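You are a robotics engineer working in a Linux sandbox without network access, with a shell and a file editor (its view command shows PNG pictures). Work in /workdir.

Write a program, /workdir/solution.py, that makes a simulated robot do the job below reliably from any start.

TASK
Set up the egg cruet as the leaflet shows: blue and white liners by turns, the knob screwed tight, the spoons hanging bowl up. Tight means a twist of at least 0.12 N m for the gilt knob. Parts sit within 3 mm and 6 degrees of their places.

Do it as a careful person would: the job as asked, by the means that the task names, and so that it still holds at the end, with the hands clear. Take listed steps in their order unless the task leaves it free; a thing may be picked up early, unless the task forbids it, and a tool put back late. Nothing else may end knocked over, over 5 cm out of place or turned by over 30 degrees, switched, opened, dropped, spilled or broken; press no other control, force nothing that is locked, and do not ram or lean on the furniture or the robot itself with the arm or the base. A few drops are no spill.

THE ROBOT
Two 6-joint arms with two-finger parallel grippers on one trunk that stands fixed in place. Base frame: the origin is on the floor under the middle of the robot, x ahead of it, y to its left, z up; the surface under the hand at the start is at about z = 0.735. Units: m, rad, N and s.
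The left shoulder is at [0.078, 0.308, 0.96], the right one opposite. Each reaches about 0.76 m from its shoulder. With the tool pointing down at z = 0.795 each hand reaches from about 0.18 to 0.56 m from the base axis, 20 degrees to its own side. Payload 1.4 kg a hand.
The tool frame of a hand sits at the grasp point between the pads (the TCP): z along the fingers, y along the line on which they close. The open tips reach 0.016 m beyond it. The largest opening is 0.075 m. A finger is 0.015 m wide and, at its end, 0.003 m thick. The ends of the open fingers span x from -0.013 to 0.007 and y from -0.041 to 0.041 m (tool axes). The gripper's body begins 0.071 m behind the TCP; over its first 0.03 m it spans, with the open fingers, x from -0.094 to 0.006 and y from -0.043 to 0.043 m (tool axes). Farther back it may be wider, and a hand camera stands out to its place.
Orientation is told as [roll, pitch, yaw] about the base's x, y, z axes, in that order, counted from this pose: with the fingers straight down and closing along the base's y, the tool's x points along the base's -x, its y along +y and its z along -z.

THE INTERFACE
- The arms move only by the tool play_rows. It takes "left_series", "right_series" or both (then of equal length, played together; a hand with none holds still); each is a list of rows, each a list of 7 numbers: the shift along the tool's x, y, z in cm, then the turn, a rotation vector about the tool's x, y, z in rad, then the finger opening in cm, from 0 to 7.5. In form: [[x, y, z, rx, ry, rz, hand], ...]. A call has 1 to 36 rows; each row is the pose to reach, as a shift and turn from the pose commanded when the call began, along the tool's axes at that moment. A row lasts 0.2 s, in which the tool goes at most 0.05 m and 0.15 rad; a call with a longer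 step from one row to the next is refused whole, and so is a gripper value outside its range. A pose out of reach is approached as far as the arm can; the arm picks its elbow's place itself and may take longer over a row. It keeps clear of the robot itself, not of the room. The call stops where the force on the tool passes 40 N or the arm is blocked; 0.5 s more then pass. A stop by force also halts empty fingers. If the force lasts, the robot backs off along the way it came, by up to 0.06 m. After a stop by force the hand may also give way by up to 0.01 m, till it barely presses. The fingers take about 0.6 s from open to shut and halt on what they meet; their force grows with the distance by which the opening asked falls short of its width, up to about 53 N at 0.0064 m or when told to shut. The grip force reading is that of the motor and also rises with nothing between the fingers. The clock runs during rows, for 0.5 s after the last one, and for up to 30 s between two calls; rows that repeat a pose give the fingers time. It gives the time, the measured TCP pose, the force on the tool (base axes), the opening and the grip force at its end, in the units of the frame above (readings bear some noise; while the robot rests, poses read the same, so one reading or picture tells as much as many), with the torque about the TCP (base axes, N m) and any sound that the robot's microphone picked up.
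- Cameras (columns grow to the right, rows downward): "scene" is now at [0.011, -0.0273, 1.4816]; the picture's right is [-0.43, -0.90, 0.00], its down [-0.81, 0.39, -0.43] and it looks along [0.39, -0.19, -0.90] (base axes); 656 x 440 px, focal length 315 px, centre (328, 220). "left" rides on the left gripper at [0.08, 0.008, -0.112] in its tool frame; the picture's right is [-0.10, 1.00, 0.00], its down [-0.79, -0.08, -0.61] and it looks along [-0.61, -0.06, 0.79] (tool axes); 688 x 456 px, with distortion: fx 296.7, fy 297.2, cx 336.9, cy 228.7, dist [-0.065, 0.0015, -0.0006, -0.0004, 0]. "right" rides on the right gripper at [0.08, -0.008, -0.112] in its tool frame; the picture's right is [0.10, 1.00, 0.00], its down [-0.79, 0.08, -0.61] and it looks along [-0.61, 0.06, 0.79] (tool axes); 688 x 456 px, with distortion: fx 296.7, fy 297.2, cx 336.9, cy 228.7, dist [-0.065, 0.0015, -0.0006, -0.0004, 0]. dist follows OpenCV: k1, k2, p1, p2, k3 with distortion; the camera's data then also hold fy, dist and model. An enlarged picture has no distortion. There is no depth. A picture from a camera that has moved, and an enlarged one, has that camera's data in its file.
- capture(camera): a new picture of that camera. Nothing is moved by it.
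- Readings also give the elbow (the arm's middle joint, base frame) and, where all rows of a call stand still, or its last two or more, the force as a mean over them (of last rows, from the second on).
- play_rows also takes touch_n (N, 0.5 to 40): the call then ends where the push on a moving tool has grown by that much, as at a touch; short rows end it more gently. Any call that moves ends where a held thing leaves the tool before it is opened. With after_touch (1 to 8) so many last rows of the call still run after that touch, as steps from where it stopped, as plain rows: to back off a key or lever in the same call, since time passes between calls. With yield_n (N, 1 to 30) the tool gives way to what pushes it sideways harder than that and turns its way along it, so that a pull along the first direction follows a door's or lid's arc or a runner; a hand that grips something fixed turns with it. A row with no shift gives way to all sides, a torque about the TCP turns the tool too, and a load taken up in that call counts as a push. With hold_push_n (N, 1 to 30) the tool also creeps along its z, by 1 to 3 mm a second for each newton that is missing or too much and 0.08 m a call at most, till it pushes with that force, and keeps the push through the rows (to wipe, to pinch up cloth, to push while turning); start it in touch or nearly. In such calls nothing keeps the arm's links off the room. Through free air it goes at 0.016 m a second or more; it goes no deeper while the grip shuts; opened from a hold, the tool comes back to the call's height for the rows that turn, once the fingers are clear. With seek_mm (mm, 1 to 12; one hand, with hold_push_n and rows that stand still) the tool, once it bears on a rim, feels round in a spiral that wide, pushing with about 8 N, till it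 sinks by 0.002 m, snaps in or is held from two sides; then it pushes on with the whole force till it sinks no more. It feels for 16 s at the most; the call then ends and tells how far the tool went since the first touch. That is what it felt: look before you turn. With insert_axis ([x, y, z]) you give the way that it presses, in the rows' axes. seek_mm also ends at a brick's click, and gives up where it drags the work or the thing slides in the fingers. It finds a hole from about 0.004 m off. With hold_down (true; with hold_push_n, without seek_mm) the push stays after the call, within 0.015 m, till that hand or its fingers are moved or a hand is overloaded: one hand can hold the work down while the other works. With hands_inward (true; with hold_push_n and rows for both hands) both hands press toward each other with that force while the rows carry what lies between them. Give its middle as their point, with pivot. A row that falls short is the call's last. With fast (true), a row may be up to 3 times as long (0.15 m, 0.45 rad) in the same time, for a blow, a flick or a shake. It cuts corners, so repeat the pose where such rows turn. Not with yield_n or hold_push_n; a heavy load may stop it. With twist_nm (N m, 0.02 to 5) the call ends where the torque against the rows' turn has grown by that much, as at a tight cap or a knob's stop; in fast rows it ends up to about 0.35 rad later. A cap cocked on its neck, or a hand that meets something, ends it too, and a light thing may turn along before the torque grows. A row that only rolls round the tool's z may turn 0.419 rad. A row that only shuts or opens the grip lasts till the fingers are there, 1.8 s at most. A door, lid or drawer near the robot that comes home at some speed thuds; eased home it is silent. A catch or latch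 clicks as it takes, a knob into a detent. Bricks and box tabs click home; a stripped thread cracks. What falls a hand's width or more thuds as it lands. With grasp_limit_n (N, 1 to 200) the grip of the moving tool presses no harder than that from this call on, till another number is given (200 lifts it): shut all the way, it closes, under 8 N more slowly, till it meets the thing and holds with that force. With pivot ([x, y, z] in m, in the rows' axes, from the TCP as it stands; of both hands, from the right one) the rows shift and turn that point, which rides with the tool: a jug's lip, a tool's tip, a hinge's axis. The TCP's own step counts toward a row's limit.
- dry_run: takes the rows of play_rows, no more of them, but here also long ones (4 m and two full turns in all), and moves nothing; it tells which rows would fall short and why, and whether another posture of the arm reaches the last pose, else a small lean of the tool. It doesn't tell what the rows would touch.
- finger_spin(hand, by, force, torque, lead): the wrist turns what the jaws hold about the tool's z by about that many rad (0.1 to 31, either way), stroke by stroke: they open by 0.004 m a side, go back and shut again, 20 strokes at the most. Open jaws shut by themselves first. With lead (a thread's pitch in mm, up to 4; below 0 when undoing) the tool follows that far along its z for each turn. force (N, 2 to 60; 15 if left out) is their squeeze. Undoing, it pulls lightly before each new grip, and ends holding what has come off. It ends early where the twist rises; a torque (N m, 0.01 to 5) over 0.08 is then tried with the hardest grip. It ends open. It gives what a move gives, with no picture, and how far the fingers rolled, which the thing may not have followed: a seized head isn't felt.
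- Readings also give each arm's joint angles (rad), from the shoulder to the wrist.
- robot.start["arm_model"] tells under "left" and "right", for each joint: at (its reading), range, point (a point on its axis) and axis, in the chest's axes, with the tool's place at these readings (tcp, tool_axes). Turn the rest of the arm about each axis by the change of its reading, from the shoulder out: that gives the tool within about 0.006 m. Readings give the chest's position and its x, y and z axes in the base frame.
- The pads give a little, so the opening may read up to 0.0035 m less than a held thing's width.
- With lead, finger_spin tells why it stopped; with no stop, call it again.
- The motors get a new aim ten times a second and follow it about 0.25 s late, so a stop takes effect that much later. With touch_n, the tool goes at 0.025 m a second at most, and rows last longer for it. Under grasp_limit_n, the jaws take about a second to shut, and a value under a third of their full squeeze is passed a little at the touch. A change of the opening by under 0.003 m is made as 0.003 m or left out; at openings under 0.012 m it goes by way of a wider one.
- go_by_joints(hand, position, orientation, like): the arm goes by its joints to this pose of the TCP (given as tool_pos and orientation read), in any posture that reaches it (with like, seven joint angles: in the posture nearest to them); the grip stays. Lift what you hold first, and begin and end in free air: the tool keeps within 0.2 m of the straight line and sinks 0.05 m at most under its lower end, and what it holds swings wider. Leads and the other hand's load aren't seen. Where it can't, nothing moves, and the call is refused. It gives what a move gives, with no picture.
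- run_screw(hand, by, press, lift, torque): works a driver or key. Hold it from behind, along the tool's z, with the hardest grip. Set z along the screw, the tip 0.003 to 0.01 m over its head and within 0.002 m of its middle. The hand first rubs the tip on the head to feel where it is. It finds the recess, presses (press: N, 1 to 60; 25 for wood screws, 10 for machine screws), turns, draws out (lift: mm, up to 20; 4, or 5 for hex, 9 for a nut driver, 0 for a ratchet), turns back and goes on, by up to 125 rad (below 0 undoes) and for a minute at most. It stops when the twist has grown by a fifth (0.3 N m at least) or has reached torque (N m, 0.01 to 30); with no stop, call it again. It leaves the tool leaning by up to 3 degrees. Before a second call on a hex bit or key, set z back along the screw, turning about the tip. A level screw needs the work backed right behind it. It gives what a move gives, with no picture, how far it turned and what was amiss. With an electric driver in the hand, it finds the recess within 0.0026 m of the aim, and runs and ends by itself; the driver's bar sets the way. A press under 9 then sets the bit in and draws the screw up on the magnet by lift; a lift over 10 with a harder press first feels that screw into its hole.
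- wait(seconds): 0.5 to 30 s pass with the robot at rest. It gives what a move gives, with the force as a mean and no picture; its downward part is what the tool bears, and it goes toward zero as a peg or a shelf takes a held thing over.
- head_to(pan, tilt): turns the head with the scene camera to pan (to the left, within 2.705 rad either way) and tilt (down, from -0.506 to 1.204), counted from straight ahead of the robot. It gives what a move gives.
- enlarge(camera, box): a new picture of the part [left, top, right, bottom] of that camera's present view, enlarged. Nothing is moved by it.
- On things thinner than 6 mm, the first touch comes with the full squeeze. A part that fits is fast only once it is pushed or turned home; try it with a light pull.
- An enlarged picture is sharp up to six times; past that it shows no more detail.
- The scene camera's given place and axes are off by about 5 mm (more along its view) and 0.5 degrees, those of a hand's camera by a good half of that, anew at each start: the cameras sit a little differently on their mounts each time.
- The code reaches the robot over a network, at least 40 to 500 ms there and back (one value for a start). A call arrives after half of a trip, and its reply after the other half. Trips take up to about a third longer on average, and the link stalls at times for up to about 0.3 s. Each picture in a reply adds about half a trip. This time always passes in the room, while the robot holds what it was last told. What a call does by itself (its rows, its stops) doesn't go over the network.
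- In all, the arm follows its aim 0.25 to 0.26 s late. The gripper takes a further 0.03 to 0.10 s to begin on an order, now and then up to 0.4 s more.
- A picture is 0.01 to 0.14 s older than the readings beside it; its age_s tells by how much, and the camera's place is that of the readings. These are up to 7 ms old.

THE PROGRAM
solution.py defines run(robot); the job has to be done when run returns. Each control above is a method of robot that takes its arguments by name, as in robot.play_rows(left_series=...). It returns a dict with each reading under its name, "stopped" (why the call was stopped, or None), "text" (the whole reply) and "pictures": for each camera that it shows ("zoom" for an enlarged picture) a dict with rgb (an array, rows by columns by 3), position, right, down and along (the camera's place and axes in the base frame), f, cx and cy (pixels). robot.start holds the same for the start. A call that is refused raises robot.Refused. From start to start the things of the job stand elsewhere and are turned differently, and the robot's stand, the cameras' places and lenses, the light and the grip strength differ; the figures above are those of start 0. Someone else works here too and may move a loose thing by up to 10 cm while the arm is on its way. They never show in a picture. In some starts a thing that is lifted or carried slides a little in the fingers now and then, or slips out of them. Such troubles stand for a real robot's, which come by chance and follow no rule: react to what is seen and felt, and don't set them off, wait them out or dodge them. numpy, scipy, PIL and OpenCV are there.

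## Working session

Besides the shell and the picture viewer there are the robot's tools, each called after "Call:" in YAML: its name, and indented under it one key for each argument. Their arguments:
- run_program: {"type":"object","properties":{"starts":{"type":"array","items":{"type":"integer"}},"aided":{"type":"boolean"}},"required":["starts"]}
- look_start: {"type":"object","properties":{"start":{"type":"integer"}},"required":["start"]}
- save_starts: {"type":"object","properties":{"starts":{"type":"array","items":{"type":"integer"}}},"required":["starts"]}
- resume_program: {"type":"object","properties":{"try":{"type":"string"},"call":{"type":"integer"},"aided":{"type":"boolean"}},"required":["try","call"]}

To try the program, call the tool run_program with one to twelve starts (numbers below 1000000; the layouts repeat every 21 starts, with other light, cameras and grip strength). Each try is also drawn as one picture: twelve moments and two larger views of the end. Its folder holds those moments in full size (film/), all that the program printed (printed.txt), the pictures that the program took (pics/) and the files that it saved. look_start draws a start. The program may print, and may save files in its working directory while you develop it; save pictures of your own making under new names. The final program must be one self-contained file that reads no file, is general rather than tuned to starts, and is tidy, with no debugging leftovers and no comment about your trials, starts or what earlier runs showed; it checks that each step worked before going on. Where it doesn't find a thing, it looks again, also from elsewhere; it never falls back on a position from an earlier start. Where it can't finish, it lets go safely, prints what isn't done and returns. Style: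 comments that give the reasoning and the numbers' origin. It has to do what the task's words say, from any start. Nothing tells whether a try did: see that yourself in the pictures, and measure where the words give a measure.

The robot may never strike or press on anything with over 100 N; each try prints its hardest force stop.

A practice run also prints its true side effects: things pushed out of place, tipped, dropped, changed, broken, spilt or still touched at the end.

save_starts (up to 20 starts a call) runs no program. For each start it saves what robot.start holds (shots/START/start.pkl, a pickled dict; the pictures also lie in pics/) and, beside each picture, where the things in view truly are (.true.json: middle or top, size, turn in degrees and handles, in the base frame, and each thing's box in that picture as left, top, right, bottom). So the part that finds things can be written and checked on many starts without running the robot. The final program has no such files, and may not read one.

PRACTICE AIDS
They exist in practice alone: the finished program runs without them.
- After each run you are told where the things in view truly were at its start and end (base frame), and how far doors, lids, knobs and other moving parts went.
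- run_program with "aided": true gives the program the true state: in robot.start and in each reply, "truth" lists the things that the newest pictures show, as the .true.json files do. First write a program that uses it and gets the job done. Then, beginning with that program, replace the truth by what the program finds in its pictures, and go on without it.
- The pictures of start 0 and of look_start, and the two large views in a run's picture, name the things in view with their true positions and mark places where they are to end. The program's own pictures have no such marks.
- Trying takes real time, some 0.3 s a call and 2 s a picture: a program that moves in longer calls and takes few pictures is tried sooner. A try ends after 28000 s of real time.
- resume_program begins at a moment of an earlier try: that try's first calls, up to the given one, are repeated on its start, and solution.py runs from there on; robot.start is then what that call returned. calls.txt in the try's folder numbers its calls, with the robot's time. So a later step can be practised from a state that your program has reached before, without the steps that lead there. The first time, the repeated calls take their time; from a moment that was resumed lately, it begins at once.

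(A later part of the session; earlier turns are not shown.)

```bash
            held = held @ spun(wrap(np.arctan2(held[1, 1], held[1, 0]), np.pi))[0]
        held[1, 3] -= carry(held @ plan.grip, PAD)[1]  # the jaws have centred it
        arm.load, arm.load_width = Thing(shape, held), arm.width
        arm.rise(depth + 0.02, 0.005)

    def best_goal(self, arm, places):
        """The place and the part's pose there that suit the hand best as it now holds the part."""
        options = []
        for place in places:
            goals = place.pose @ TURNS
            costs = HANDLING[arm.load.shape].setting[0] + pose_costs(
                arm, arm.width, goals @ inv(arm.load.pose), place.entry, self.planner.terrain_at(place.pose), 0)
            options += [(cost, place, goal) for cost, goal in zip(costs, goals) if np.isfinite(cost)]
        return min(options, key=lambda option: option[0])[1:] if options else (None, None)

    def line_up(self, arm, place, goal, aside):
        """Brings the part to 4 mm over the seat's mouth, by two looks at both of them; `aside` shifts
        it along the line of sight. Gives the tool's pose with the part seated."""
        for gap in (10 * MM, 6 * MM):
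            target = self.sight_seat(arm, goal)
            sight = (target - arm.tool @ arm.mount)[:3, 3] * [1, 1, 0]
            target = shifted(target, aside * sight / flat(sight))
            tool = target @ inv(arm.load.pose)
            arm.sink(shifted(tool, (place.entry + gap) * UP), 0.003)
        for gap in (5 * MM, 4 * MM):  # the joints' friction leaves a miss that they can read
            if flat((arm.tool @ arm.load.pose - target)[:3, 3]) > 0.8 * MM:
                arm.sink(shifted(tool, (place.entry + gap) * UP), 0.003)
        return tool

    def insert(self, arm, place, goal, aside):
        """One try to bring the part home, and 1.5 mm beyond so that it bears. A spoon first goes in by
        12 mm only, and the camera makes sure that its stem is in the hole."""
        tool, depth = self.line_up(arm, place, goal, aside), min(place.entry, 20 * MM)
        if arm.load.shape is SPOON:
            if arm.lower(shifted(tool, (place.entry - 12 * MM) * UP)) > 6 * MM:
                return False
            target = self.sight_seat(arm, goal)
            if flat(carry(inv(arm.tool @ arm.load.pose) @ target, mouth(SPOON))) > 5 * MM:
                return False
            tool = target @ inv(arm.load.pose)
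        return arm.lower(shifted(tool, -1.5 * MM * UP)) - 1.5 * MM < max(0.5 * depth, 4 * MM)

    def seat(self, arm, places):
        """Sets the held part on one of the seats and sees that it sits."""
        shape, (place, goal) = arm.load.shape, self.best_goal(arm, places)
        if place is None:
            raise Trouble(f"the {shape.name} is held so that it can't be brought to its place")
        above, self.scene.last_seat = shifted(goal, (place.entry + 0.018) * UP), place.seat
        arm.travel(above @ inv(arm.load.pose), self.planner.terrain())
        for aside in np.array([0, 0, 3, -3]) * MM:  # distance is what a picture tells worst
            if self.insert(arm, place, goal, aside):
                break
            arm.rise((above - arm.tool @ arm.load.pose)[2, 3])
        else:
            raise Trouble(f"the {shape.name} does not go onto its seat")
        self.let_go(arm)
        view, drift = self.look_at_stand(arm, shape, goal)
        match = locate_seated(view, shape, drift @ aligned(self.scene.pose_on(place.seat), goal),
                              self.hiding(arm, drift))
        if match.score < 0.3 or not self.scene.enter(place.seat, inv(drift) @ match.pose):
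            raise Trouble(f"the {shape.name} does not sit as it should")

    def put_down(self, arm, places=()):
        """Sets the held part on the mat, where the next survey finds it. If it can't be laid flat, it
        is set down as slanted as the hand allows."""
        place, goal = self.best_goal(arm, places)
        for tilt in np.array([90, 70, 50, 30]) * DEG:
            if place is None:
                place, goal = self.best_goal(arm, self.planner.spare_places(arm.load.shape, tilt))
        if place is None:
            raise Trouble(f"the {arm.load.shape.name} can't be put down anywhere")
        arm.travel(shifted(goal @ inv(arm.load.pose), 0.025 * UP), self.planner.terrain())
        with suppress(Trouble):  # if it can't be made out, the mat is still felt
            view = arm.look(carry(arm.tool @ arm.load.pose, arm.load.shape.cloud[::20]), 0.015)
            self.sight_load(arm, view, arm.solids)
        arm.lower(shifted(goal @ inv(arm.load.pose), -3 * MM * UP))
        self.let_go(arm)

    def let_go(self, arm):
        arm.load = None
        arm.jaws(max(arm.width + JAW_PLAY, arm.opening))
        arm.rise(HOVER)

    def move_a_part(self, seats):
        """A part that a trouble has left in a hand gets one more try, and is then taken anew."""
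        for arm in self.arms:
            if arm.load:
                seats = [seat for seat in seats if seat.shape is arm.load.shape]
                return self.seat(arm, self.planner.places(seats)) if self.troubles < 2 else self.put_down(arm)
        plan = self.planner.next_move(seats, 0.3 * max(self.troubles - 1, 0))
        self.take(plan)
        (self.seat if plan.place.seat else self.put_down)(plan.arm, [plan.place])

    # ------------------------------------------------------------ screwing

    def grip_knob(self, arm, knob, grip, squeeze):
        """Looks where the knob is now and takes hold of it. Gives its pose as the hand sees it."""
        view, drift = self.look_at_stand(arm, KNOB, knob.pose)
        match = locate_seated(view, KNOB, drift @ knob.pose, self.hiding(arm, drift, knob))
        self.scene.things.remove(knob)
        if match.score < 0.3 or not self.scene.enter(knob.seat, aligned(inv(drift) @ match.pose, knob.pose)):
            raise Trouble("the knob is not on its thread")
        axis = drift @ self.scene.seated(KNOB)[0].pose
        if arm.lower(axis @ grip) > 6 * MM:
            raise Trouble("the fingers met something on their way down to the knob")
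        arm.jaws(0, grasp_limit_n=squeeze)
        return axis

    def tighten(self):
        """Runs the knob down its six turns of thread stroke by stroke, in a grip so light that the pads
        slip at about 0.1 N m. Where the twist rises, a firmer grip draws it tight: 0.12 N m are asked
        for, and the wrist's friction may add 0.07 to the reading."""
        arm, grip, sweep = self.planner.stroke(self.scene.seated(KNOB)[0])
        arm.opening = wide = 27 * MM + JAW_PLAY
        arm.travel(shifted(self.scene.seated(KNOB)[0].pose @ grip, HOVER * UP), self.planner.terrain())
        met, turned = False, 0.0
        while turned < 9 * 2 * np.pi and not self.tight:
            axis = self.grip_knob(arm, self.scene.seated(KNOB)[0], grip, 12)
            if met:
                for k, squeeze in enumerate((22, 28, 34)):
                    arm.jaws(0, grasp_limit_n=squeeze)
                    arm.swing(axis, grip, np.array([-4, -8]) * DEG - 8 * k * DEG)
                    self.tight = self.robot.wait(seconds=1)[arm.side + "_torque"][2] > 0.2
                    if self.tight:
                        break
                met = False
            else:
                met = bool(arm.swing(axis, grip, np.linspace(0, -sweep, 30), twist_nm=0.1))
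            angle = wrap(yaw_of(inv(axis) @ arm.tool @ inv(grip)) + np.pi / 2) - np.pi / 2
            turned += max(-angle, 0.5)
            arm.jaws(wide)
            if not self.tight:
                arm.swing(axis, grip, np.linspace(angle, 0, 30))
        arm.rise(HOVER)
        if not self.tight:
            raise Trouble("the knob does not get tight")

    # ------------------------------------------------------------ the whole

    def park(self, arm):
        """Gets the hand out of the head's sight. After a trouble it first comes straight up and clear."""
        if np.linalg.norm(difference(arm.aimed, parking_pose(arm))) < 0.15:
            return
        if self.troubles and arm.load:
            points = carry(arm.tool @ arm.load.pose, arm.load.shape.cloud)
            arm.rise(self.planner.terrain().depth(points) + 0.02)
        elif self.troubles:
            self.let_go(arm)
        arm.travel(parking_pose(arm), self.planner.terrain())

    def persist(self, action, done, limit=30):
        """Repeats the action, each time after a fresh look over the table, until it is done."""
        lost = False
        for _ in range(limit):
            try:
                if lost:
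                    lost = False
                    self.look_round()
                for arm in self.arms:
                    self.park(arm)
                if self.scene.rack:
                    self.scene.in_hand = [arm.load.shape for arm in self.arms if arm.load]
                    self.scene.survey()
                if done():
                    return
                action()
                self.troubles = 0
            except (Trouble, self.robot.Refused) as trouble:
                self.troubles, lost = self.troubles + 1, isinstance(trouble, NotFound)
                if self.troubles >= self.PATIENCE:
                    raise
                print(f"Trying again: {trouble}.")
        raise Trouble("it does not get any further")

    def fill(self, seats):
        self.persist(lambda: self.move_a_part(self.scene.open_seats(seats)),
                     lambda: not self.scene.open_seats(seats))

    def screw_on(self, seats):
        """Should the knob come off its thread, it is set on again."""
        self.persist(lambda: self.move_a_part(seats) if self.scene.open_seats(seats) else self.tighten(),
                     lambda: self.tight)

    def prepare(self):
        self.persist(self.scene.find_fixtures, lambda: self.scene.rack)
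        for arm in self.arms:
            self.persist(lambda: self.calibrate(arm), lambda: arm.seen_tcp is not None)

    def give_up(self, reason):
        """Puts down what is held, clears the hands away and tells what is left to do."""
        for arm in self.arms:
            with suppress(Trouble, self.robot.Refused):
                if arm.load:
                    self.put_down(arm)
            with suppress(Trouble, self.robot.Refused):
                self.park(arm)
        left = Counter(seat.shape.name for seat in self.scene.open_seats(SEATS))
        print(f"Not finished: {reason}.")
        print("Not in place:", ", ".join(f"{count} x {name}" for name, count in left.items()) or "nothing")
        if not self.tight:
            print("The knob is not screwed tight.")

    def run(self):
        cups, liners, ring, knob, spoons = STEPS
        try:
            self.prepare()
            for seats in (cups, liners, ring):
                self.fill(seats)
            self.screw_on(knob)
            self.fill(spoons)
        except (Trouble, self.robot.Refused) as trouble:
            self.give_up(trouble)
        else:
            print("The cruet is set up.")


def run(robot):
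    Job(robot).run()
EOF
sed -i 's/^from functools import/from contextlib import suppress\nfrom functools import/' src/a_core.py
python - <<'EOF'
def rep(f,a,b):
    s=open(f).read(); assert a in s,(f,a); open(f,'w').write(s.replace(a,b))
rep('/workdir/src/e_arm.py','''        self.lens = start["pictures"][side]
''','''        self.lens, self.way = start["pictures"][side], 1 if side == "left" else -1
''')
Z='/workdir/src/z_dev.py'
s=open(Z).read(); a=s.index('def _load_before'); b=s.index('_fit = fit')
s=s[:a]+'''def _load_before(s, arm, *a): _STATE['held'] = arm.tool @ arm.load.pose
_wrap(Job, 'sight_load', lambda s, r, arm, *a: log('  HELD', dtxt(arm.tool @ arm.load.pose, _STATE['held']), 'firm %.2f' % _STATE['firm']), _load_before)
def _lined(s, tool, arm, place, goal, aside): log('  LINED', dtxt(arm.tool @ arm.load.pose, tool @ arm.load.pose), 'target', dtxt(tool @ arm.load.pose, goal))
_wrap(Job, 'line_up', _lined)
_wrap(Job, 'insert', lambda s, r, *a: r or log('NOTE missed'))
def _entered(s, r, seat, T):
    ref = s.pose_on(seat) @ pose(mouth(seat.shape)); log('ENTER' if _STATE['tag'] != 'screw' else '  knob', seat.shape.name, 'ok' if r else 'OFF', dtxt(inv(ref) @ T @ pose(mouth(seat.shape)), np.eye(4)), 'firm %.2f' % _STATE['firm'], 'play %.1f' % (s.play / DEG))
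_wrap(Scene, 'enter', _entered)
_wrap(Scene, 'turn_ring', lambda s, r, T: log('  play %.1f' % (s.play / DEG)))
_wrap(Arm, 'swing', lambda s, r, axis, grip, angles, **k: log('  swing %.0f' % (yaw_of(inv(axis) @ s.tool @ inv(grip)) / DEG), 'F', s.reply[s.side + '_force'], 'T', s.reply[s.side + '_torque'], (r or '')[:18]))
_wrap(Planner, 'stroke', lambda s, r, *a: (_STATE.update(tag='screw'), log('STROKE', r[0].side, 'pitch %.0f sweep %.0f' % (np.arccos(-r[1][2, 2]) / DEG, r[2] / DEG))))
_wrap(Job, 'tighten', lambda s, r: log('NOTE tight z %.1f' % (1000 * (s.scene.seated(KNOB)[0].pose[2, 3] - s.scene.stand.pose[2, 3]))))
'''+s[b:]
s=s.replace("            if r.get('truth')","            if name == 'wait': log('NOTE wait', r['left_torque'][2], r['right_torque'][2])\n            if r.get('truth')")
s=s.replace("old = _STATE.get('known', [])","log('  stand', ptxt(s.stand.pose)); old = _STATE.get('known', [])")
open(Z,'w').write(s)
EOF
cat > src/z_exp.py <<'EOF'
def experiment(robot):
    job = Job(robot); scene = job.scene; shots = []
    def shot(tag, arm, pts, margin, **more):
        v = arm.look(pts, margin); shots.append(dict(tag=tag, n=_STATE['n'], pic={k: v.picture[k] for k in ('rgb', 'f', 'cx', 'cy')}, camera=v.camera, side=arm.side, tool=arm.tool, width=arm.width, stand=scene.stand.pose, play=scene.play, **more)); return v
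    def second(s, tool, arm, place, goal, aside):
        if arm.load.shape is not SPOON or _STATE.get('done') is place.seat: return
        _STATE['done'] = place.seat
        other = job.arms[arm is job.arms[0]]; T = arm.tool @ arm.load.pose; ring = around(shifted(scene.stand.pose, 0.07 * UP), 0.055)
        shot('all', arm, np.vstack([ring, carry(T, SPOON.cloud[::20])]), 0.015, T=T); shot('collar', arm, carry(T, [[0, 0, 0.072]]), 0.012, T=T); shot('ring', arm, ring, 0.005, T=T)
        middle = T[:3, 3] + 0.03 * UP; poses = []
        for az, pitch, far, slant in product(range(-180, 180, 10), (10, 20, 30, 40, 50), (0.3, 0.35, 0.4, 0.46), (50, 60, 70)):
            if 8 < slant - pitch < 36:
                R = leaning(az * DEG, pitch * DEG); eye = middle + far * polar(-np.sin(slant * DEG), az * DEG, np.cos(slant * DEG)); poses.append(pose(eye - R @ other.mount[:3, 3], R))
        poses = np.array(poses); terrain = Terrain(scene.things + [Thing(hand_shape(5), arm.tool)], scene.middle[2])
        ok = (other.chain.inverse(poses)[1] > 0.01) & ((poses[:, 1, 3] - middle[1]) * other.way > 0.08); ok[ok] = terrain.room(poses[ok], hand_cloud(75)) > 0.027
        if ok.any():
            d = (poses[ok] @ other.mount)[:, :3, 3] - middle; side = np.abs(d @ arm.tool[:3, 1]) / np.linalg.norm(d, axis=1) ** 1.5; other.opening = 0.075
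            try:
                other.travel(poses[ok][np.argmax(side)], terrain)
                shot('other ring', other, np.vstack([ring, carry(T, SPOON.cloud[::20])]), 0.015, T=T); shot('other collar', other, carry(T, [[0, 0, 0.05]]), 0.01, T=T)
                other.travel(parking_pose(other), terrain)
            except Trouble as t: log('NOTE second view', t)
    _wrap(Job, 'line_up', second)
    try:
        job.prepare(); job.fill(STEPS[2]); job.screw_on(STEPS[3]); job.fill(STEPS[4])
    finally: pickle.dump(shots, open('shots.pkl', 'wb'))
EOF
./mk.sh; python - <<'EOF'
s=open('/workdir/fake.py').read()
s=s.replace("    def __getattr__(s,n): return lambda **k: dict(s.state)","    def wait(s,**k): return dict(s.state,left_torque=[0,0,.3],right_torque=[0,0,.3])\n    def __getattr__(s,n): return lambda **k: dict(s.state)")
s=s.replace("        return dict(s.state)\n","        s.strokes=getattr(s,'strokes',0)+('twist_nm' in k)\n        return dict(s.state,stopped='twist' if 'twist_nm' in k and s.strokes>3 else None)\n")
open('/workdir/fake.py','w').write(s)
EOF
python fake.py 4 2>&1 | tail; grep -c . /tmp/log.txt; grep "TAKE\|STROKE\|NOTE\|Error" /tmp/log.txt | cut -c1-150 | tail -12
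```

```text
1857 solution.py
r(s.r, name)(**k); _STATE['n'] += name != 'dry_run'; _STATE['reply'] = r
  File "/workdir/fake.py", line 42, in play_rows
    s.strokes=getattr(s,'strokes',0)+('twist_nm' in k)
              ~~~~~~~~~~~~~~~~~~~~~~^^~~~~~~~~~~~~~~~~
TypeError: unsupported operand type(s) for +: 'function' and 'bool'

4 15
40
TypeError: unsupported operand type(s) for +: 'function' and 'bool'
[  0     2] NOTE r(s.r, name)(**k); _STATE['n'] += name != 'dry_run'; _STATE['reply'] = r
TypeError: unsupported operand type(s) for +: 'function' and 'bool'
```

```bash
cd /workdir && ls && wc -l src/*.py && cat mk.sh && cat fake.py
```

```text
__pycache__
ba.pkl
ba.py
ba2.py
ba3.py
base.py
brief.py
dev.py
dims.py
fake.py
feas.py
fr.py
gm.py
grid.py
kcal.py
kin.py
kmap.py
lag.pkl
mk.sh
mont.py
pics
prof.py
rec.pkl
rec.py
runs
seg.sh
sh.py
shots
shots.pkl
solution.py
src
start0
t1.py
t2.py
t3.py
t4.py
t5.py
t6.py
t7.py
tab.py
vis.py
z_exp_screw.py
   163 src/a_core.py
   239 src/b_shapes.py
   236 src/c_vision.py
   300 src/d_survey.py
   234 src/e_arm.py
   200 src/f_plan.py
   391 src/g_job.py
    94 src/z_dev.py
    26 src/z_exp.py
  1883 total
#!/bin/bash
cd /workdir; cat src/[a-x]_*.py > solution.py
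[ "$1" = final ] || cat src/z_dev.py >> solution.py
[ "$1" = exp ] && cat src/z_exp.py >> solution.py
python -m py_compile solution.py; wc -l solution.py
"""Kinematic stand-in for the robot: exercises planning and travel without pictures."""
import sys,os,types
os.chdir('/tmp')
src=open('/workdir/solution.py').read()
M=types.ModuleType('sol'); exec(compile(src,'/workdir/solution.py','exec'),M.__dict__)
os.chdir('/workdir')
import numpy as np,pickle,json,glob
from scipy.spatial.transform import Rotation
from vis import *
pose,turn,UP,DEG=M.pose,M.turn,M.UP,M.DEG
def layout(s,scene):
    tr=json.load(open(glob.glob(f'shots/{s}/pics/*scene.true.json')[0]))['things']
    for f in glob.glob(f'shots/{s}/pics/*.true.json'):
        for t in json.load(open(f))['things']:
            if not any(np.allclose(t['centre'],u['centre']) for u in tr): tr.append(t)
    try: tr=pickle.load(open(f'runs/008_start{s}/log.pkl','rb'))[0]['truth']
    except: pass
    sp=min([t['centre'] for t in tr if t['name']=='egg spoon'],key=lambda c:c[1]); S=pose([sp[0]-0.129,sp[1]-0.11,0.759])
    scene.stand=M.Thing(M.STAND,S); scene.rack=M.Thing(M.RACK,pose([sp[0],sp[1]+0.125,0.743])); scene.middle=S[:3,3]+M.MAT*UP
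    scene.things+=[scene.stand,scene.rack]+[M.Thing(M.SPOON,scene.rack.pose@p,scene.rack) for p in M.SLOT_PLACES]
    for t in tr:
        sh={'silver':M.CUP,'blue':M.BLUE_LINER,'white':M.WHITE_LINER,'spoon':M.RING}.get(t['name'].split()[0])
        if sh: scene.things.append(M.Thing(sh,pose([*t['centre'][:2],t['foot_top_z'][0]+(0.005 if t['tilt'] else 0)],turn((t['yaw']+30)*DEG*UP))))
    scene.things.append(M.Thing(M.KNOB,M.shifted(M.resting(M.KNOB,np.pi/2,s*50*DEG),scene.middle+[0.2,-0.12,0])))
    for sh,n in scene.missing().items():
        for _ in range(n): scene.things.append(M.Thing(sh,pose(scene.free_spots(1)[0])))
class Fake:
    class Refused(Exception): pass
    def __init__(s,k):
        s.start=pickle.load(open(f'shots/{k}/start.pkl','rb')); s.state={a:b for a,b in s.start.items() if a!='pictures'}; s.state.update(stopped=None,text='')
        s.T={h:pose(s.start[h+'_tool_pos'],rpy2R(s.start[h+'_orientation'])) for h in ('left','right')}; s.width=0.045; s.rows=0
    def play_rows(s,**k):
        for h in ('left','right'):
            if h+'_series' in k:
                rows=np.array(k[h+'_series']); assert len(rows)<=36 and rows[:,6].max()<=7.5 and rows[:,6].min()>=0
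                full=np.vstack([np.zeros(7),rows]); s.rows+=len(rows)
                assert np.linalg.norm(np.diff(full[:,:3],axis=0),axis=1).max()<=5,'step'
                r=Rotation.from_rotvec(full[:,3:6]); assert (r[:-1].inv()*r[1:]).magnitude().max()<=0.15,'turn'
                s.T[h]=s.T[h]@pose(rows[-1,:3]/100,turn(rows[-1,3:6]))
                s.state[h+'_tool_pos']=s.T[h][:3,3].copy(); s.state[h+'_orientation']=Rotation.from_matrix(s.T[h][:3,:3]@R0).as_euler('xyz')
                s.state[h+'_grip_width']=rows[-1,6]/100 if rows[-1,6]>0 else s.width
        s.strokes=getattr(s,'strokes',0)+('twist_nm' in k)
        return dict(s.state,stopped='twist' if 'twist_nm' in k and s.strokes>3 else None)
    def wait(s,**k): return dict(s.state,left_torque=[0,0,.3],right_torque=[0,0,.3])
    def __getattr__(s,n): return lambda **k: dict(s.state)
class FV:
    def __init__(s,c): s.camera=c
    def scan(s,shape,T,shifts,*a): return -np.linalg.norm(shifts,axis=1)
def go(k):
    r=Fake(k); M._STATE['firm']=0.9
    M.locate=lambda view,shape,guesses,window,spread,others=(),tries=3: M.Match(guesses[len(guesses)//2],0.9,spread*0.01)
    M.fit=lambda sights,shape,T,reach,expected,spread: M.Match(T,0.9,spread*0.01)
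    M.Arm.look=lambda s,*a,**k: FV(s.tool@s.mount)
    M.Scene.find_fixtures=lambda s:layout(k,s); M.Scene.survey=lambda s:None
    take,put=M.Job.take,M.Job.put_down
    def tk(s,plan,*a,**k):
        r.width=M.HANDLING[plan.thing.shape].widths[0]
        if plan.thing.shape is M.SPOON and abs(plan.grip[0,1])>0.7: r.width=0.0044
        return take(s,plan,*a,**k)
    def pd(s,arm,places):
        sh=arm.load.shape; put(s,arm,places); s.scene.things.append(M.Thing(sh,places[0].pose))
    M.Job.take,M.Job.put_down=tk,pd; M.run(r); M.Job.take,M.Job.put_down=take,put
    return r
if __name__=='__main__':
    for k in sys.argv[1:]: print(k,go(int(k)).rows)
```

```bash
cd /workdir && cat src/a_core.py src/b_shapes.py
```

```text
from collections import Counter, namedtuple
from contextlib import suppress
from functools import cache, cached_property
from itertools import product

import cv2
import numpy as np
from scipy.optimize import least_squares, linear_sum_assignment
from scipy.spatial import ConvexHull, cKDTree
from scipy.spatial.transform import Rotation

MM = 1e-3
DEG = np.pi / 180
UP = np.array([0.0, 0.0, 1.0])
FINGERS_DOWN = np.diag([-1.0, 1.0, -1.0])  # the tool's axes at orientation [0, 0, 0]


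class Trouble(Exception):
    """A step did not work out; the text says what was seen or felt."""


class NotFound(Trouble):
    """A part that is needed has not been seen anywhere."""


# ---------------------------------------------------------------- poses (4 x 4 matrices)

def pose(position=(0, 0, 0), rotation=np.eye(3)):
    T = np.eye(4)
    T[:3, :3], T[:3, 3] = rotation, position
    return T


def turn(rotvec):
    return Rotation.from_rotvec(np.array(rotvec, float)).as_matrix()


def rotvec(R):
    return Rotation.from_matrix(np.array(R)).as_rotvec()


def inv(T):
    return np.linalg.inv(T)


def carry(T, points):
    """The points of a frame, told in the frame that T is told in."""
    return np.asarray(points) @ T[:3, :3].T + T[:3, 3]


def shifted(T, shift):
    return pose(T[:3, 3] + shift, T[:3, :3])


def nudged(T, change):
    """T after a shift change[:3] and a turn change[3:] about its own origin, in outer axes."""
    return pose(T[:3, 3] + change[:3], turn(change[3:]) @ T[:3, :3])


def difference(A, B):
    """The change by which nudged(B, change) is A."""
    return np.r_[A[:3, 3] - B[:3, 3], rotvec(A[:3, :3] @ B[:3, :3].T)]


def tilt_of(T):
    return float(np.arccos(np.clip(T[2, 2], -1, 1)))


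def yaw_of(T):
    return float(np.arctan2(T[1, 0], T[0, 0]))


def wrap(angle, period=2 * np.pi):
    return (angle + period / 2) % period - period / 2


def leaning(yaw, pitch):
    """Tool axes that close level, face along yaw and point that way by pitch."""
    return turn(yaw * UP) @ turn([0, -pitch, 0]) @ FINGERS_DOWN


def aligned(T, like):
    """T turned about its own axis to the turn that `like` has."""
    return T @ spun(yaw_of(inv(T) @ like))[0]


def polar(radius, angle, z=0.0):
    return np.stack(np.broadcast_arrays(radius * np.cos(angle), radius * np.sin(angle), z), -1)


def flat(vector):
    return np.linalg.norm(np.asarray(vector)[..., :2], axis=-1)


def spun(angles):
    """Poses turned about z by each of the angles."""
    T = np.tile(np.eye(4), (np.size(angles), 1, 1))
    T[:, :3, :3] = turn(np.outer(angles, UP))
    return T


def angle_about(axis, u, v):
    """The turn about the axis that brings u into line with v."""
    return np.arctan2(np.cross(u, v) @ axis, np.sum(u * v, -1) - (u @ axis) * (v @ axis))


# ---------------------------------------------------------------- the arm's kinematics

class Chain:
    """One arm as robot.start["arm_model"] gives it; works on many postures at once. The joints are
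    a swivel, three parallel hinges, a side hinge and a roll whose axis meets that of the last."""

    JOINTS = [0, 1, 3, 4, 5, 6]  # the third of the seven listed joints does not move

    def __init__(self, start, side, offsets=0.0, footing=np.eye(4)):
        model = start["arm_model"][side]
        chest = footing @ pose(start["chest position"], np.array(start["chest axes"]).T)
        self.zero = np.array(model["at"])[self.JOINTS] - offsets
        self.low, self.high = np.array(model["range"])[self.JOINTS].T
        self.points = carry(chest, np.array(model["point"])[self.JOINTS])
        axes = np.array(model["axis"])[self.JOINTS] @ chest[:3, :3].T
        self.axes = axes / np.linalg.norm(axes, axis=1, keepdims=True)
        self.tool = chest @ pose(model["tcp"], turn(rotvec(np.array(model["tool_axes"]).T)))

    def forward(self, q):
        q = np.atleast_2d(q)
        T = np.tile(np.eye(4), (len(q), 1, 1))
        for axis, point, angle in zip(self.axes, self.points, (q - self.zero).T):
            joint = np.tile(np.eye(4), (len(q), 1, 1))
            joint[:, :3, :3] = turn(angle[:, None] * axis)
            joint[:, :3, 3] = point - joint[:, :3, :3] @ point
            T = T @ joint
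        return T @ self.tool

    def inverse(self, goals):
        """The elbow-up posture for each goal, or the nearest one that the joints allow, and the
        reserve (m) to the end of reach or of a joint's range (below 0: the goal is missed)."""
        swivel, hinge, _, _, side, roll = self.axes
        base, shoulder, elbow, wrist, on_side, on_roll = self.points
        centre = on_roll + roll * ((on_side - on_roll) @ roll)
        motion = np.reshape(goals, (-1, 4, 4)) @ inv(self.tool)
        moved = motion[:, :3, :3] @ centre + motion[:, :3, 3]
        q0 = angle_about(swivel, np.cross(hinge, UP), moved - base)
        back = turn(-q0[:, None] * swivel)
        R, moved = back @ motion[:, :3, :3], (back @ (moved - base)[..., None])[..., 0] + base
        # Only the side hinge can take the roll axis out of the plane of the three hinges.
        way = np.sign(np.cross(side, roll) @ hinge)
        q4 = way * (np.arcsin(np.clip(R @ roll @ hinge, -1, 1)) - np.arcsin(roll @ hinge))
        bent = turn(q4[:, None] * side)
        pitch = angle_about(hinge, bent @ roll, R @ roll)
        q5 = angle_about(roll, hinge @ R, hinge @ bent)
        span = moved - turn(pitch[:, None] * hinge) @ (centre - wrist) - shoulder
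        upper, lower = (np.linalg.norm(np.cross(v, hinge)) for v in (elbow - shoulder, wrist - elbow))
        distance = np.linalg.norm(np.cross(span, hinge), axis=1)
        longest = upper + lower - 4 * MM  # the joints get too quick where the arm is straight
        cosine = (np.minimum(distance, longest) ** 2 - upper ** 2 - lower ** 2) / (2 * upper * lower)
        bend = np.arccos(np.clip(cosine, -1, 1)) - angle_about(hinge, elbow - shoulder, wrist - elbow)
        q1 = angle_about(hinge, elbow - shoulder + turn(bend[:, None] * hinge) @ (wrist - elbow), span)
        q = self.zero + np.c_[q0, q1, bend, pitch - q1 - bend, q4, q5]
        q = wrap(q - (self.low + self.high) / 2) + (self.low + self.high) / 2
        to_stop = np.minimum(q - self.low, self.high - q).min(1) - 0.02
        reserve = np.minimum(longest - distance, 0.15 * to_stop)  # 0.15 m: about the hand's length
        return np.clip(q, self.low + 0.02, self.high - 0.02), reserve


# ---------------------------------------------------------------- solids that shapes are made of

PLAIN, GILT, DARK = range(3)  # an edge is any change of colour, the end of gilt or the end of black


def along(a, b, spacing):
    """The middles of equal stretches from a to b, none longer than spacing."""
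    count = int(np.ceil(np.linalg.norm(b - a) / spacing))
    return a + (np.arange(count)[:, None] + 0.5) / count * (b - a)


class Lathe:
    """A turned solid. Its section is listed as (r, z) in mm, from the axis round the outside and
    back. Pictures show the circles of the corners `rims`, the sides of the faces `flanks`, and the
    corners `contours` where they are on the silhouette. Gilt solids show their whole silhouette."""

    CELL = 0.2 * MM

    def __init__(self, section, rims=(), flanks=(), contours=None, tint=PLAIN):
        self.section, self.tint = np.array(section, float) * MM, tint
        run = np.diff(self.section, axis=0)
        self.normals = run[:, ::-1] * [1, -1] / np.linalg.norm(run, axis=1, keepdims=True)
        self.rims, self.flanks = rims, range(len(run)) if tint == GILT else flanks
        self.contours = contours or range(1, len(run) if tint == GILT else 0)
        self.low, self.high = self.section[:, 1].min(), self.section[:, 1].max()
        self.radius = self.section[:, 0].max()
        cells = np.round((self.section - [0, self.low]) / self.CELL).astype(np.int32)
        self.filled = cv2.fillPoly(np.zeros(cells.max(0)[::-1] + 2, np.uint8), [cells], 1)

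    def surface(self, spacing):
        rings = np.vstack([along(a, b, spacing) for a, b in zip(self.section, self.section[1:])]
                          + [self.section])
        return np.vstack([polar(r, np.linspace(0, 2 * np.pi, int(7 * r / spacing) + 2), z)
                          for r, z in rings])

    def edges(self, eye, spacing):
        """Points on the edges seen from eye, the edges' directions and the outward normals."""
        bearing, found = np.arctan2(eye[1], eye[0]), [np.zeros((0, 9))]
        for i in (*self.rims, *self.contours):
            (r, z), faces = self.section[i], self.normals[[i - 1, i % len(self.normals)]]
            count = int(np.clip(2 * np.pi * r / spacing, 16, 160))
            angle = bearing + np.arange(count) * 2 * np.pi / count
            if i in self.contours:  # on the silhouette one face is turned to the eye, one away
                front = [np.sum(polar(a, angle, b) * (eye - polar(r, angle, z)), 1) > 0
                         for a, b in faces]
                angle = angle[front[0] != front[1]]
            out = faces.sum(0) / np.linalg.norm(faces.sum(0))
            found.append(np.c_[polar(r, angle, z), polar(1, angle + np.pi / 2),
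                               polar(out[0], angle, out[1])])
        for i in self.flanks:
            a, b = self.normals[i]
            r, z = along(*self.section[i:i + 2], spacing).T
            cosine = (a * r + b * (z - eye[2])) / (a * flat(eye) + 1e-12)  # where sight grazes
            r, z, cosine = (v[np.abs(cosine) < 0.97] for v in (r, z, cosine))
            for angle in (bearing + np.arccos(cosine), bearing - np.arccos(cosine)):
                found.append(np.c_[polar(r, angle, z), polar(-b, angle, a), polar(a, angle, b)])
        return np.split(np.vstack(found), 3, axis=1)

    def hides(self, points, eye):
        ray = eye - points
        with np.errstate(all="ignore"):  # the stretch of each ray inside the bounding cylinder
            ends = (np.array([[self.low], [self.high]]) - points[:, 2]) / ray[:, 2]
            middle = -np.sum(points[:, :2] * ray[:, :2], 1) / flat(ray) ** 2
            half = np.sqrt(middle ** 2 + (self.radius ** 2 - flat(points) ** 2) / flat(ray) ** 2)
            first = np.maximum(np.maximum(ends.min(0), middle - half), 0)
            last = np.minimum(np.minimum(ends.max(0), middle + half), 1)
        hidden = first < last
        steps = np.linspace(first[hidden], last[hidden], 40, axis=1)[..., None]
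        inside = points[hidden, None] + steps * ray[hidden, None]
        hidden[hidden] = self.filled[np.round((inside[..., 2] - self.low) / self.CELL).astype(int),
                                     np.round(flat(inside) / self.CELL).astype(int)].any(1)
        return hidden


class Block:
    """A convex solid round the given corners (mm). Pictures show the `lines`: (from, to, outward)."""

    def __init__(self, corners, lines=(), tint=PLAIN):
        self.corners, self.tint = np.array(corners, float) * MM, tint
        self.hull = ConvexHull(self.corners)
        self.lines = np.reshape(lines, (-1, 3, 3)) * [[MM], [MM], [1]]

    def surface(self, spacing):
        points = [self.corners]
        for a, b, c in self.corners[self.hull.simplices]:
            count = int(max(map(np.linalg.norm, (b - a, c - a, c - b))) / spacing) + 1
            i, j = np.tril_indices(count + 1)
            points.append(a + (np.outer(i, b - a) + np.outer(j, c - b)) / count)
        return np.vstack(points)

    def edges(self, eye, spacing):
        found = [np.r_[point, b - a, out] for a, b, out in self.lines
                 for point in along(a, b, spacing)]
        return np.split(np.reshape(found, (-1, 9)), 3, axis=1)

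    def hides(self, points, eye):
        normals, offsets = self.hull.equations[:, :3], self.hull.equations[:, 3]
        rise = (eye - points) @ normals.T + 1e-12
        crossing = -(points @ normals.T + offsets) / rise
        first = np.where(rise < 0, crossing, 0).max(1, initial=0)
        return first < np.where(rise > 0, crossing, 1).min(1, initial=1)


def box(xs, ys, zs):
    return [(x, y, z) for x in xs for y in ys for z in zs]


class Shape:
    """Solids, each with the (possibly stretching) transform that puts it in the shape's frame."""

    def __init__(self, name, pieces):
        self.name = name
        self.pieces = [p if isinstance(p, tuple) else (p, np.eye(4)) for p in pieces]

    @cached_property
    def cloud(self):
        return self.surface(1.5 * MM)

    @cached_property
    def middle(self):
        return self.cloud.mean(0)

    def surface(self, spacing):
        points = np.vstack([carry(T, solid.surface(spacing)) for solid, T in self.pieces])
        return points[np.unique(np.round(points / (0.7 * spacing)), axis=0, return_index=True)[1]]

    def at(self, T):
        return [(solid, T @ place) for solid, place in self.pieces]


# ---------------------------------------------------------------- the things of the job
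# All sizes are in mm, measured on pictures from several sides and rounded. Each thing's frame has
# its origin in the middle of its foot and z up its axis; the stand's origin is on top of its plate.

MAT, TABLE = -16 * MM, -24 * MM  # their heights, from the top of the plate
PEG_PLACES = [pose(polar(78 * MM, (30 + 60 * k) * DEG)) for k in range(6)]
HOLE_PLACES = list(spun(np.arange(6) * 60 * DEG) @ pose([-40 * MM, 0, 0]))  # x points inward

PLATE = Lathe([(0, -16), (110.5, -16), (110.5, -8), (104, 1.2), (101, 0), (0, 0)], rims=[3])
POST = Lathe([(0, 0), (20, 0), (19, 3), (7, 13), (10, 35), (7, 72), (13, 83), (13, 85), (7, 85),
              (7, 91), (3, 91), (3, 101), (0, 101)])
PEG = Lathe([(0, 2), (3.5, 2), (3.5, 10.5), (2.5, 12), (0, 12)], contours=[2, 3], tint=GILT)
STAND = Shape("stand", [PLATE, POST] + [(PEG, place) for place in PEG_PLACES])

CUP = Shape("cup", [Lathe(
    [(0, 0), (18.2, 0), (18.2, 1.6), (10.5, 6), (7.5, 12), (7.5, 16.5), (13, 19), (18, 23),
     (21.6, 28), (21.6, 40.5), (22.6, 41.5), (22.6, 42.8), (19.4, 42.8), (19, 28), (0, 24)],
    rims=[2, 11, 12], flanks=[8])])
LINER = Lathe([(0, 0), (17.2, 1.3), (17.9, 20.6), (20, 24.8), (20.6, 34.8), (18.2, 34.8), (16, 4),
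               (0, 3)], rims=[1, 4, 5], flanks=[1, 2, 3])
BLUE_LINER, WHITE_LINER = Shape("blue liner", [LINER]), Shape("white liner", [LINER])

DISC = Lathe([(0, 0), (50, 0.9), (49.8, 5), (14, 5), (14, 18.8), (8.4, 18.8), (8.4, 6), (0, 6)],
             rims=[1, 2, 4, 5])
HOLE = Lathe([(0, 4), (3.4, 4), (3.4, 5), (0, 5)], rims=[2])
RING = Shape("ring", [DISC] + [(HOLE, place) for place in HOLE_PLACES])

KNOB = Shape("knob", [Lathe([(0, 0), (7.6, 0), (7.6, 13.8), (11.9, 17.3), (13.5, 20.9), (13.5, 32.7),
                             (11.3, 36.6), (6.2, 39.7), (0, 41.2)], tint=GILT)])

# The tip mirrors whatever lies behind it, so the outline is that of the stem and the collar.
HANDLE = Lathe([(0, 0), (2.4, 3.6), (2.4, 7.6), (2.15, 12), (2.15, 72), (6.25, 72), (6.25, 74),
                (2.55, 77.2), (2.55, 80.6), (0, 80.6)], rims=[6, 7], flanks=[1, 2, 3], contours=[5])
BOWL = Lathe([(0, 0), (3.9, 0.5), (7.2, 1.6), (9.4, 2.8), (11, 3.9), (11, 4.5), (0, 4.5)], tint=GILT)
SPOON = Shape("spoon", [HANDLE, (BOWL, pose(np.array([2.2, 0, 95.3]) * MM,  # a dish drawn out long
                                            [[0, 0, -1], [0, 1, 0], [1.43, 0, 0]]))])


def border(corners):
    """The sides of a flat face as lines of a Block."""
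    corners = np.array(corners, float)
    return [(a, b, a + b - 2 * corners.mean(0)) for a, b in zip(corners, np.roll(corners, 1, 0))]


SLOT_PLACES = [pose([0, (k - 2.5) * 50 * MM, 0]) for k in range(6)]
RACK = Shape("rack", [Block(
    box((-14, 14), (-139, 139), (0, 46)),
    border([(-14, -139, 46), (-14, 139, 46), (14, 139, 46), (14, -139, 46)])
    + [((-14, -139, 0), (-14, 139, 0), (-1, 0, 0))])]
    + [(HOLE, shifted(place, 41 * MM * UP)) for place in SLOT_PLACES])
FULL_RACK = Shape("rack", RACK.pieces + [piece for slot in SLOT_PLACES for piece in SPOON.at(slot)])
LEAFLET = Shape("leaflet", [(Block(
    box((0, 3), (-214, 214), (0, 303)),
    border([(0, -214, 0), (0, 214, 0), (0, 214, 303), (0, -214, 303)])),
    pose(rotation=turn([0, 40 * DEG, 0])))])

# The leaflet's steps, in its order. A seat is a pose on the stand and the depth over which the part
# slides onto it. The knob's seat is where its thread starts.
Seat = namedtuple("Seat", "shape place entry")
STEPS = [
    [Seat(CUP, place, 12 * MM) for place in PEG_PLACES],
    [Seat((BLUE_LINER, WHITE_LINER)[k % 2], shifted(place, 24 * MM * UP), 19 * MM)
     for k, place in enumerate(PEG_PLACES)],
    [Seat(RING, pose(85 * MM * UP), 16 * MM)],
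    [Seat(KNOB, pose(97 * MM * UP), 5 * MM)],
    [Seat(SPOON, shifted(place, 18 * MM * UP), 72 * MM) for place in HOLE_PLACES],
]
SEATS = sum(STEPS, [])
KIT = Counter(seat.shape for seat in SEATS)


# ---------------------------------------------------------------- the hand, in its tool frame

def finger(way):
    """One finger (way: 1 or -1 along y) with the jaws shut; its lines are the outline that the
    hand's camera sees round the tip."""
    corners = [(x, way * y, z) for z, back, thick in ((16, -5, 3), (0, -17, 5), (-12, -26, 7))
               for x in (back, 7) for y in (0, thick)]
    lines = [((3.6, 0, 14.9), (-5.5, 0, 14.4), (0, -1, 0)), ((-5.5, 0, 14.4), (-24.7, 0, -10), (0, -1, 0)),
             ((5, 0.3, 16.7), (5, 2.3, 16.7), (0, 0, 1)), ((7, 2.4, 13), (7, 6.2, -8), (0, 1, 0))]
    root = [(x, way * y, z) for z, back, thick in ((-12, -26, 7), (-58, -82, 30))
            for x in (back, 6) for y in (0, thick)]
    return Block(corners), Block(root), Block(box((0, 1), (0, 1), (-90, -91)), np.array(lines) * [1, way, 1], DARK)


FINGERS = {way: finger(way) for way in (1, -1)}
PALM = [Block(box((-94, 6), (-52, 52), (-100, -60))),
        (Lathe([(0, -260), (42, -260), (42, -190), (31, -170), (31, -100), (0, -100)]),
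         pose([-44 * MM, 0, 0])),  # the gripper's motor and the wrist, round the roll axis
        Block(box((-15, 70), (-18, 18), (-138, -112))),  # the camera's bracket
        Block(box((62, 114), (-30, 30), (-146, -100)))]  # the camera, on either hand


@cache
def hand_shape(millimetres):
    """The hand with its jaws open by so many mm."""
    return Shape("hand", PALM + [(block, pose([0, way * millimetres * MM / 2, 0]))
                                 for way in FINGERS for block in FINGERS[way][:2]])


def finger_lines(opening):
    return Shape("fingers", [(FINGERS[way][2], pose([0, way * opening / 2, 0])) for way in FINGERS])


# The robot's own deck and the foot of an arm, in the base frame.
DECK = Shape("deck", [Block(box((-100, 165), (-420, 420), (850, 860)))]
             + [(Lathe([(0, 860), (48, 860), (48, 1000), (0, 1000)]), pose([0.06, y, 0])) for y in (0.3, -0.3)])
```

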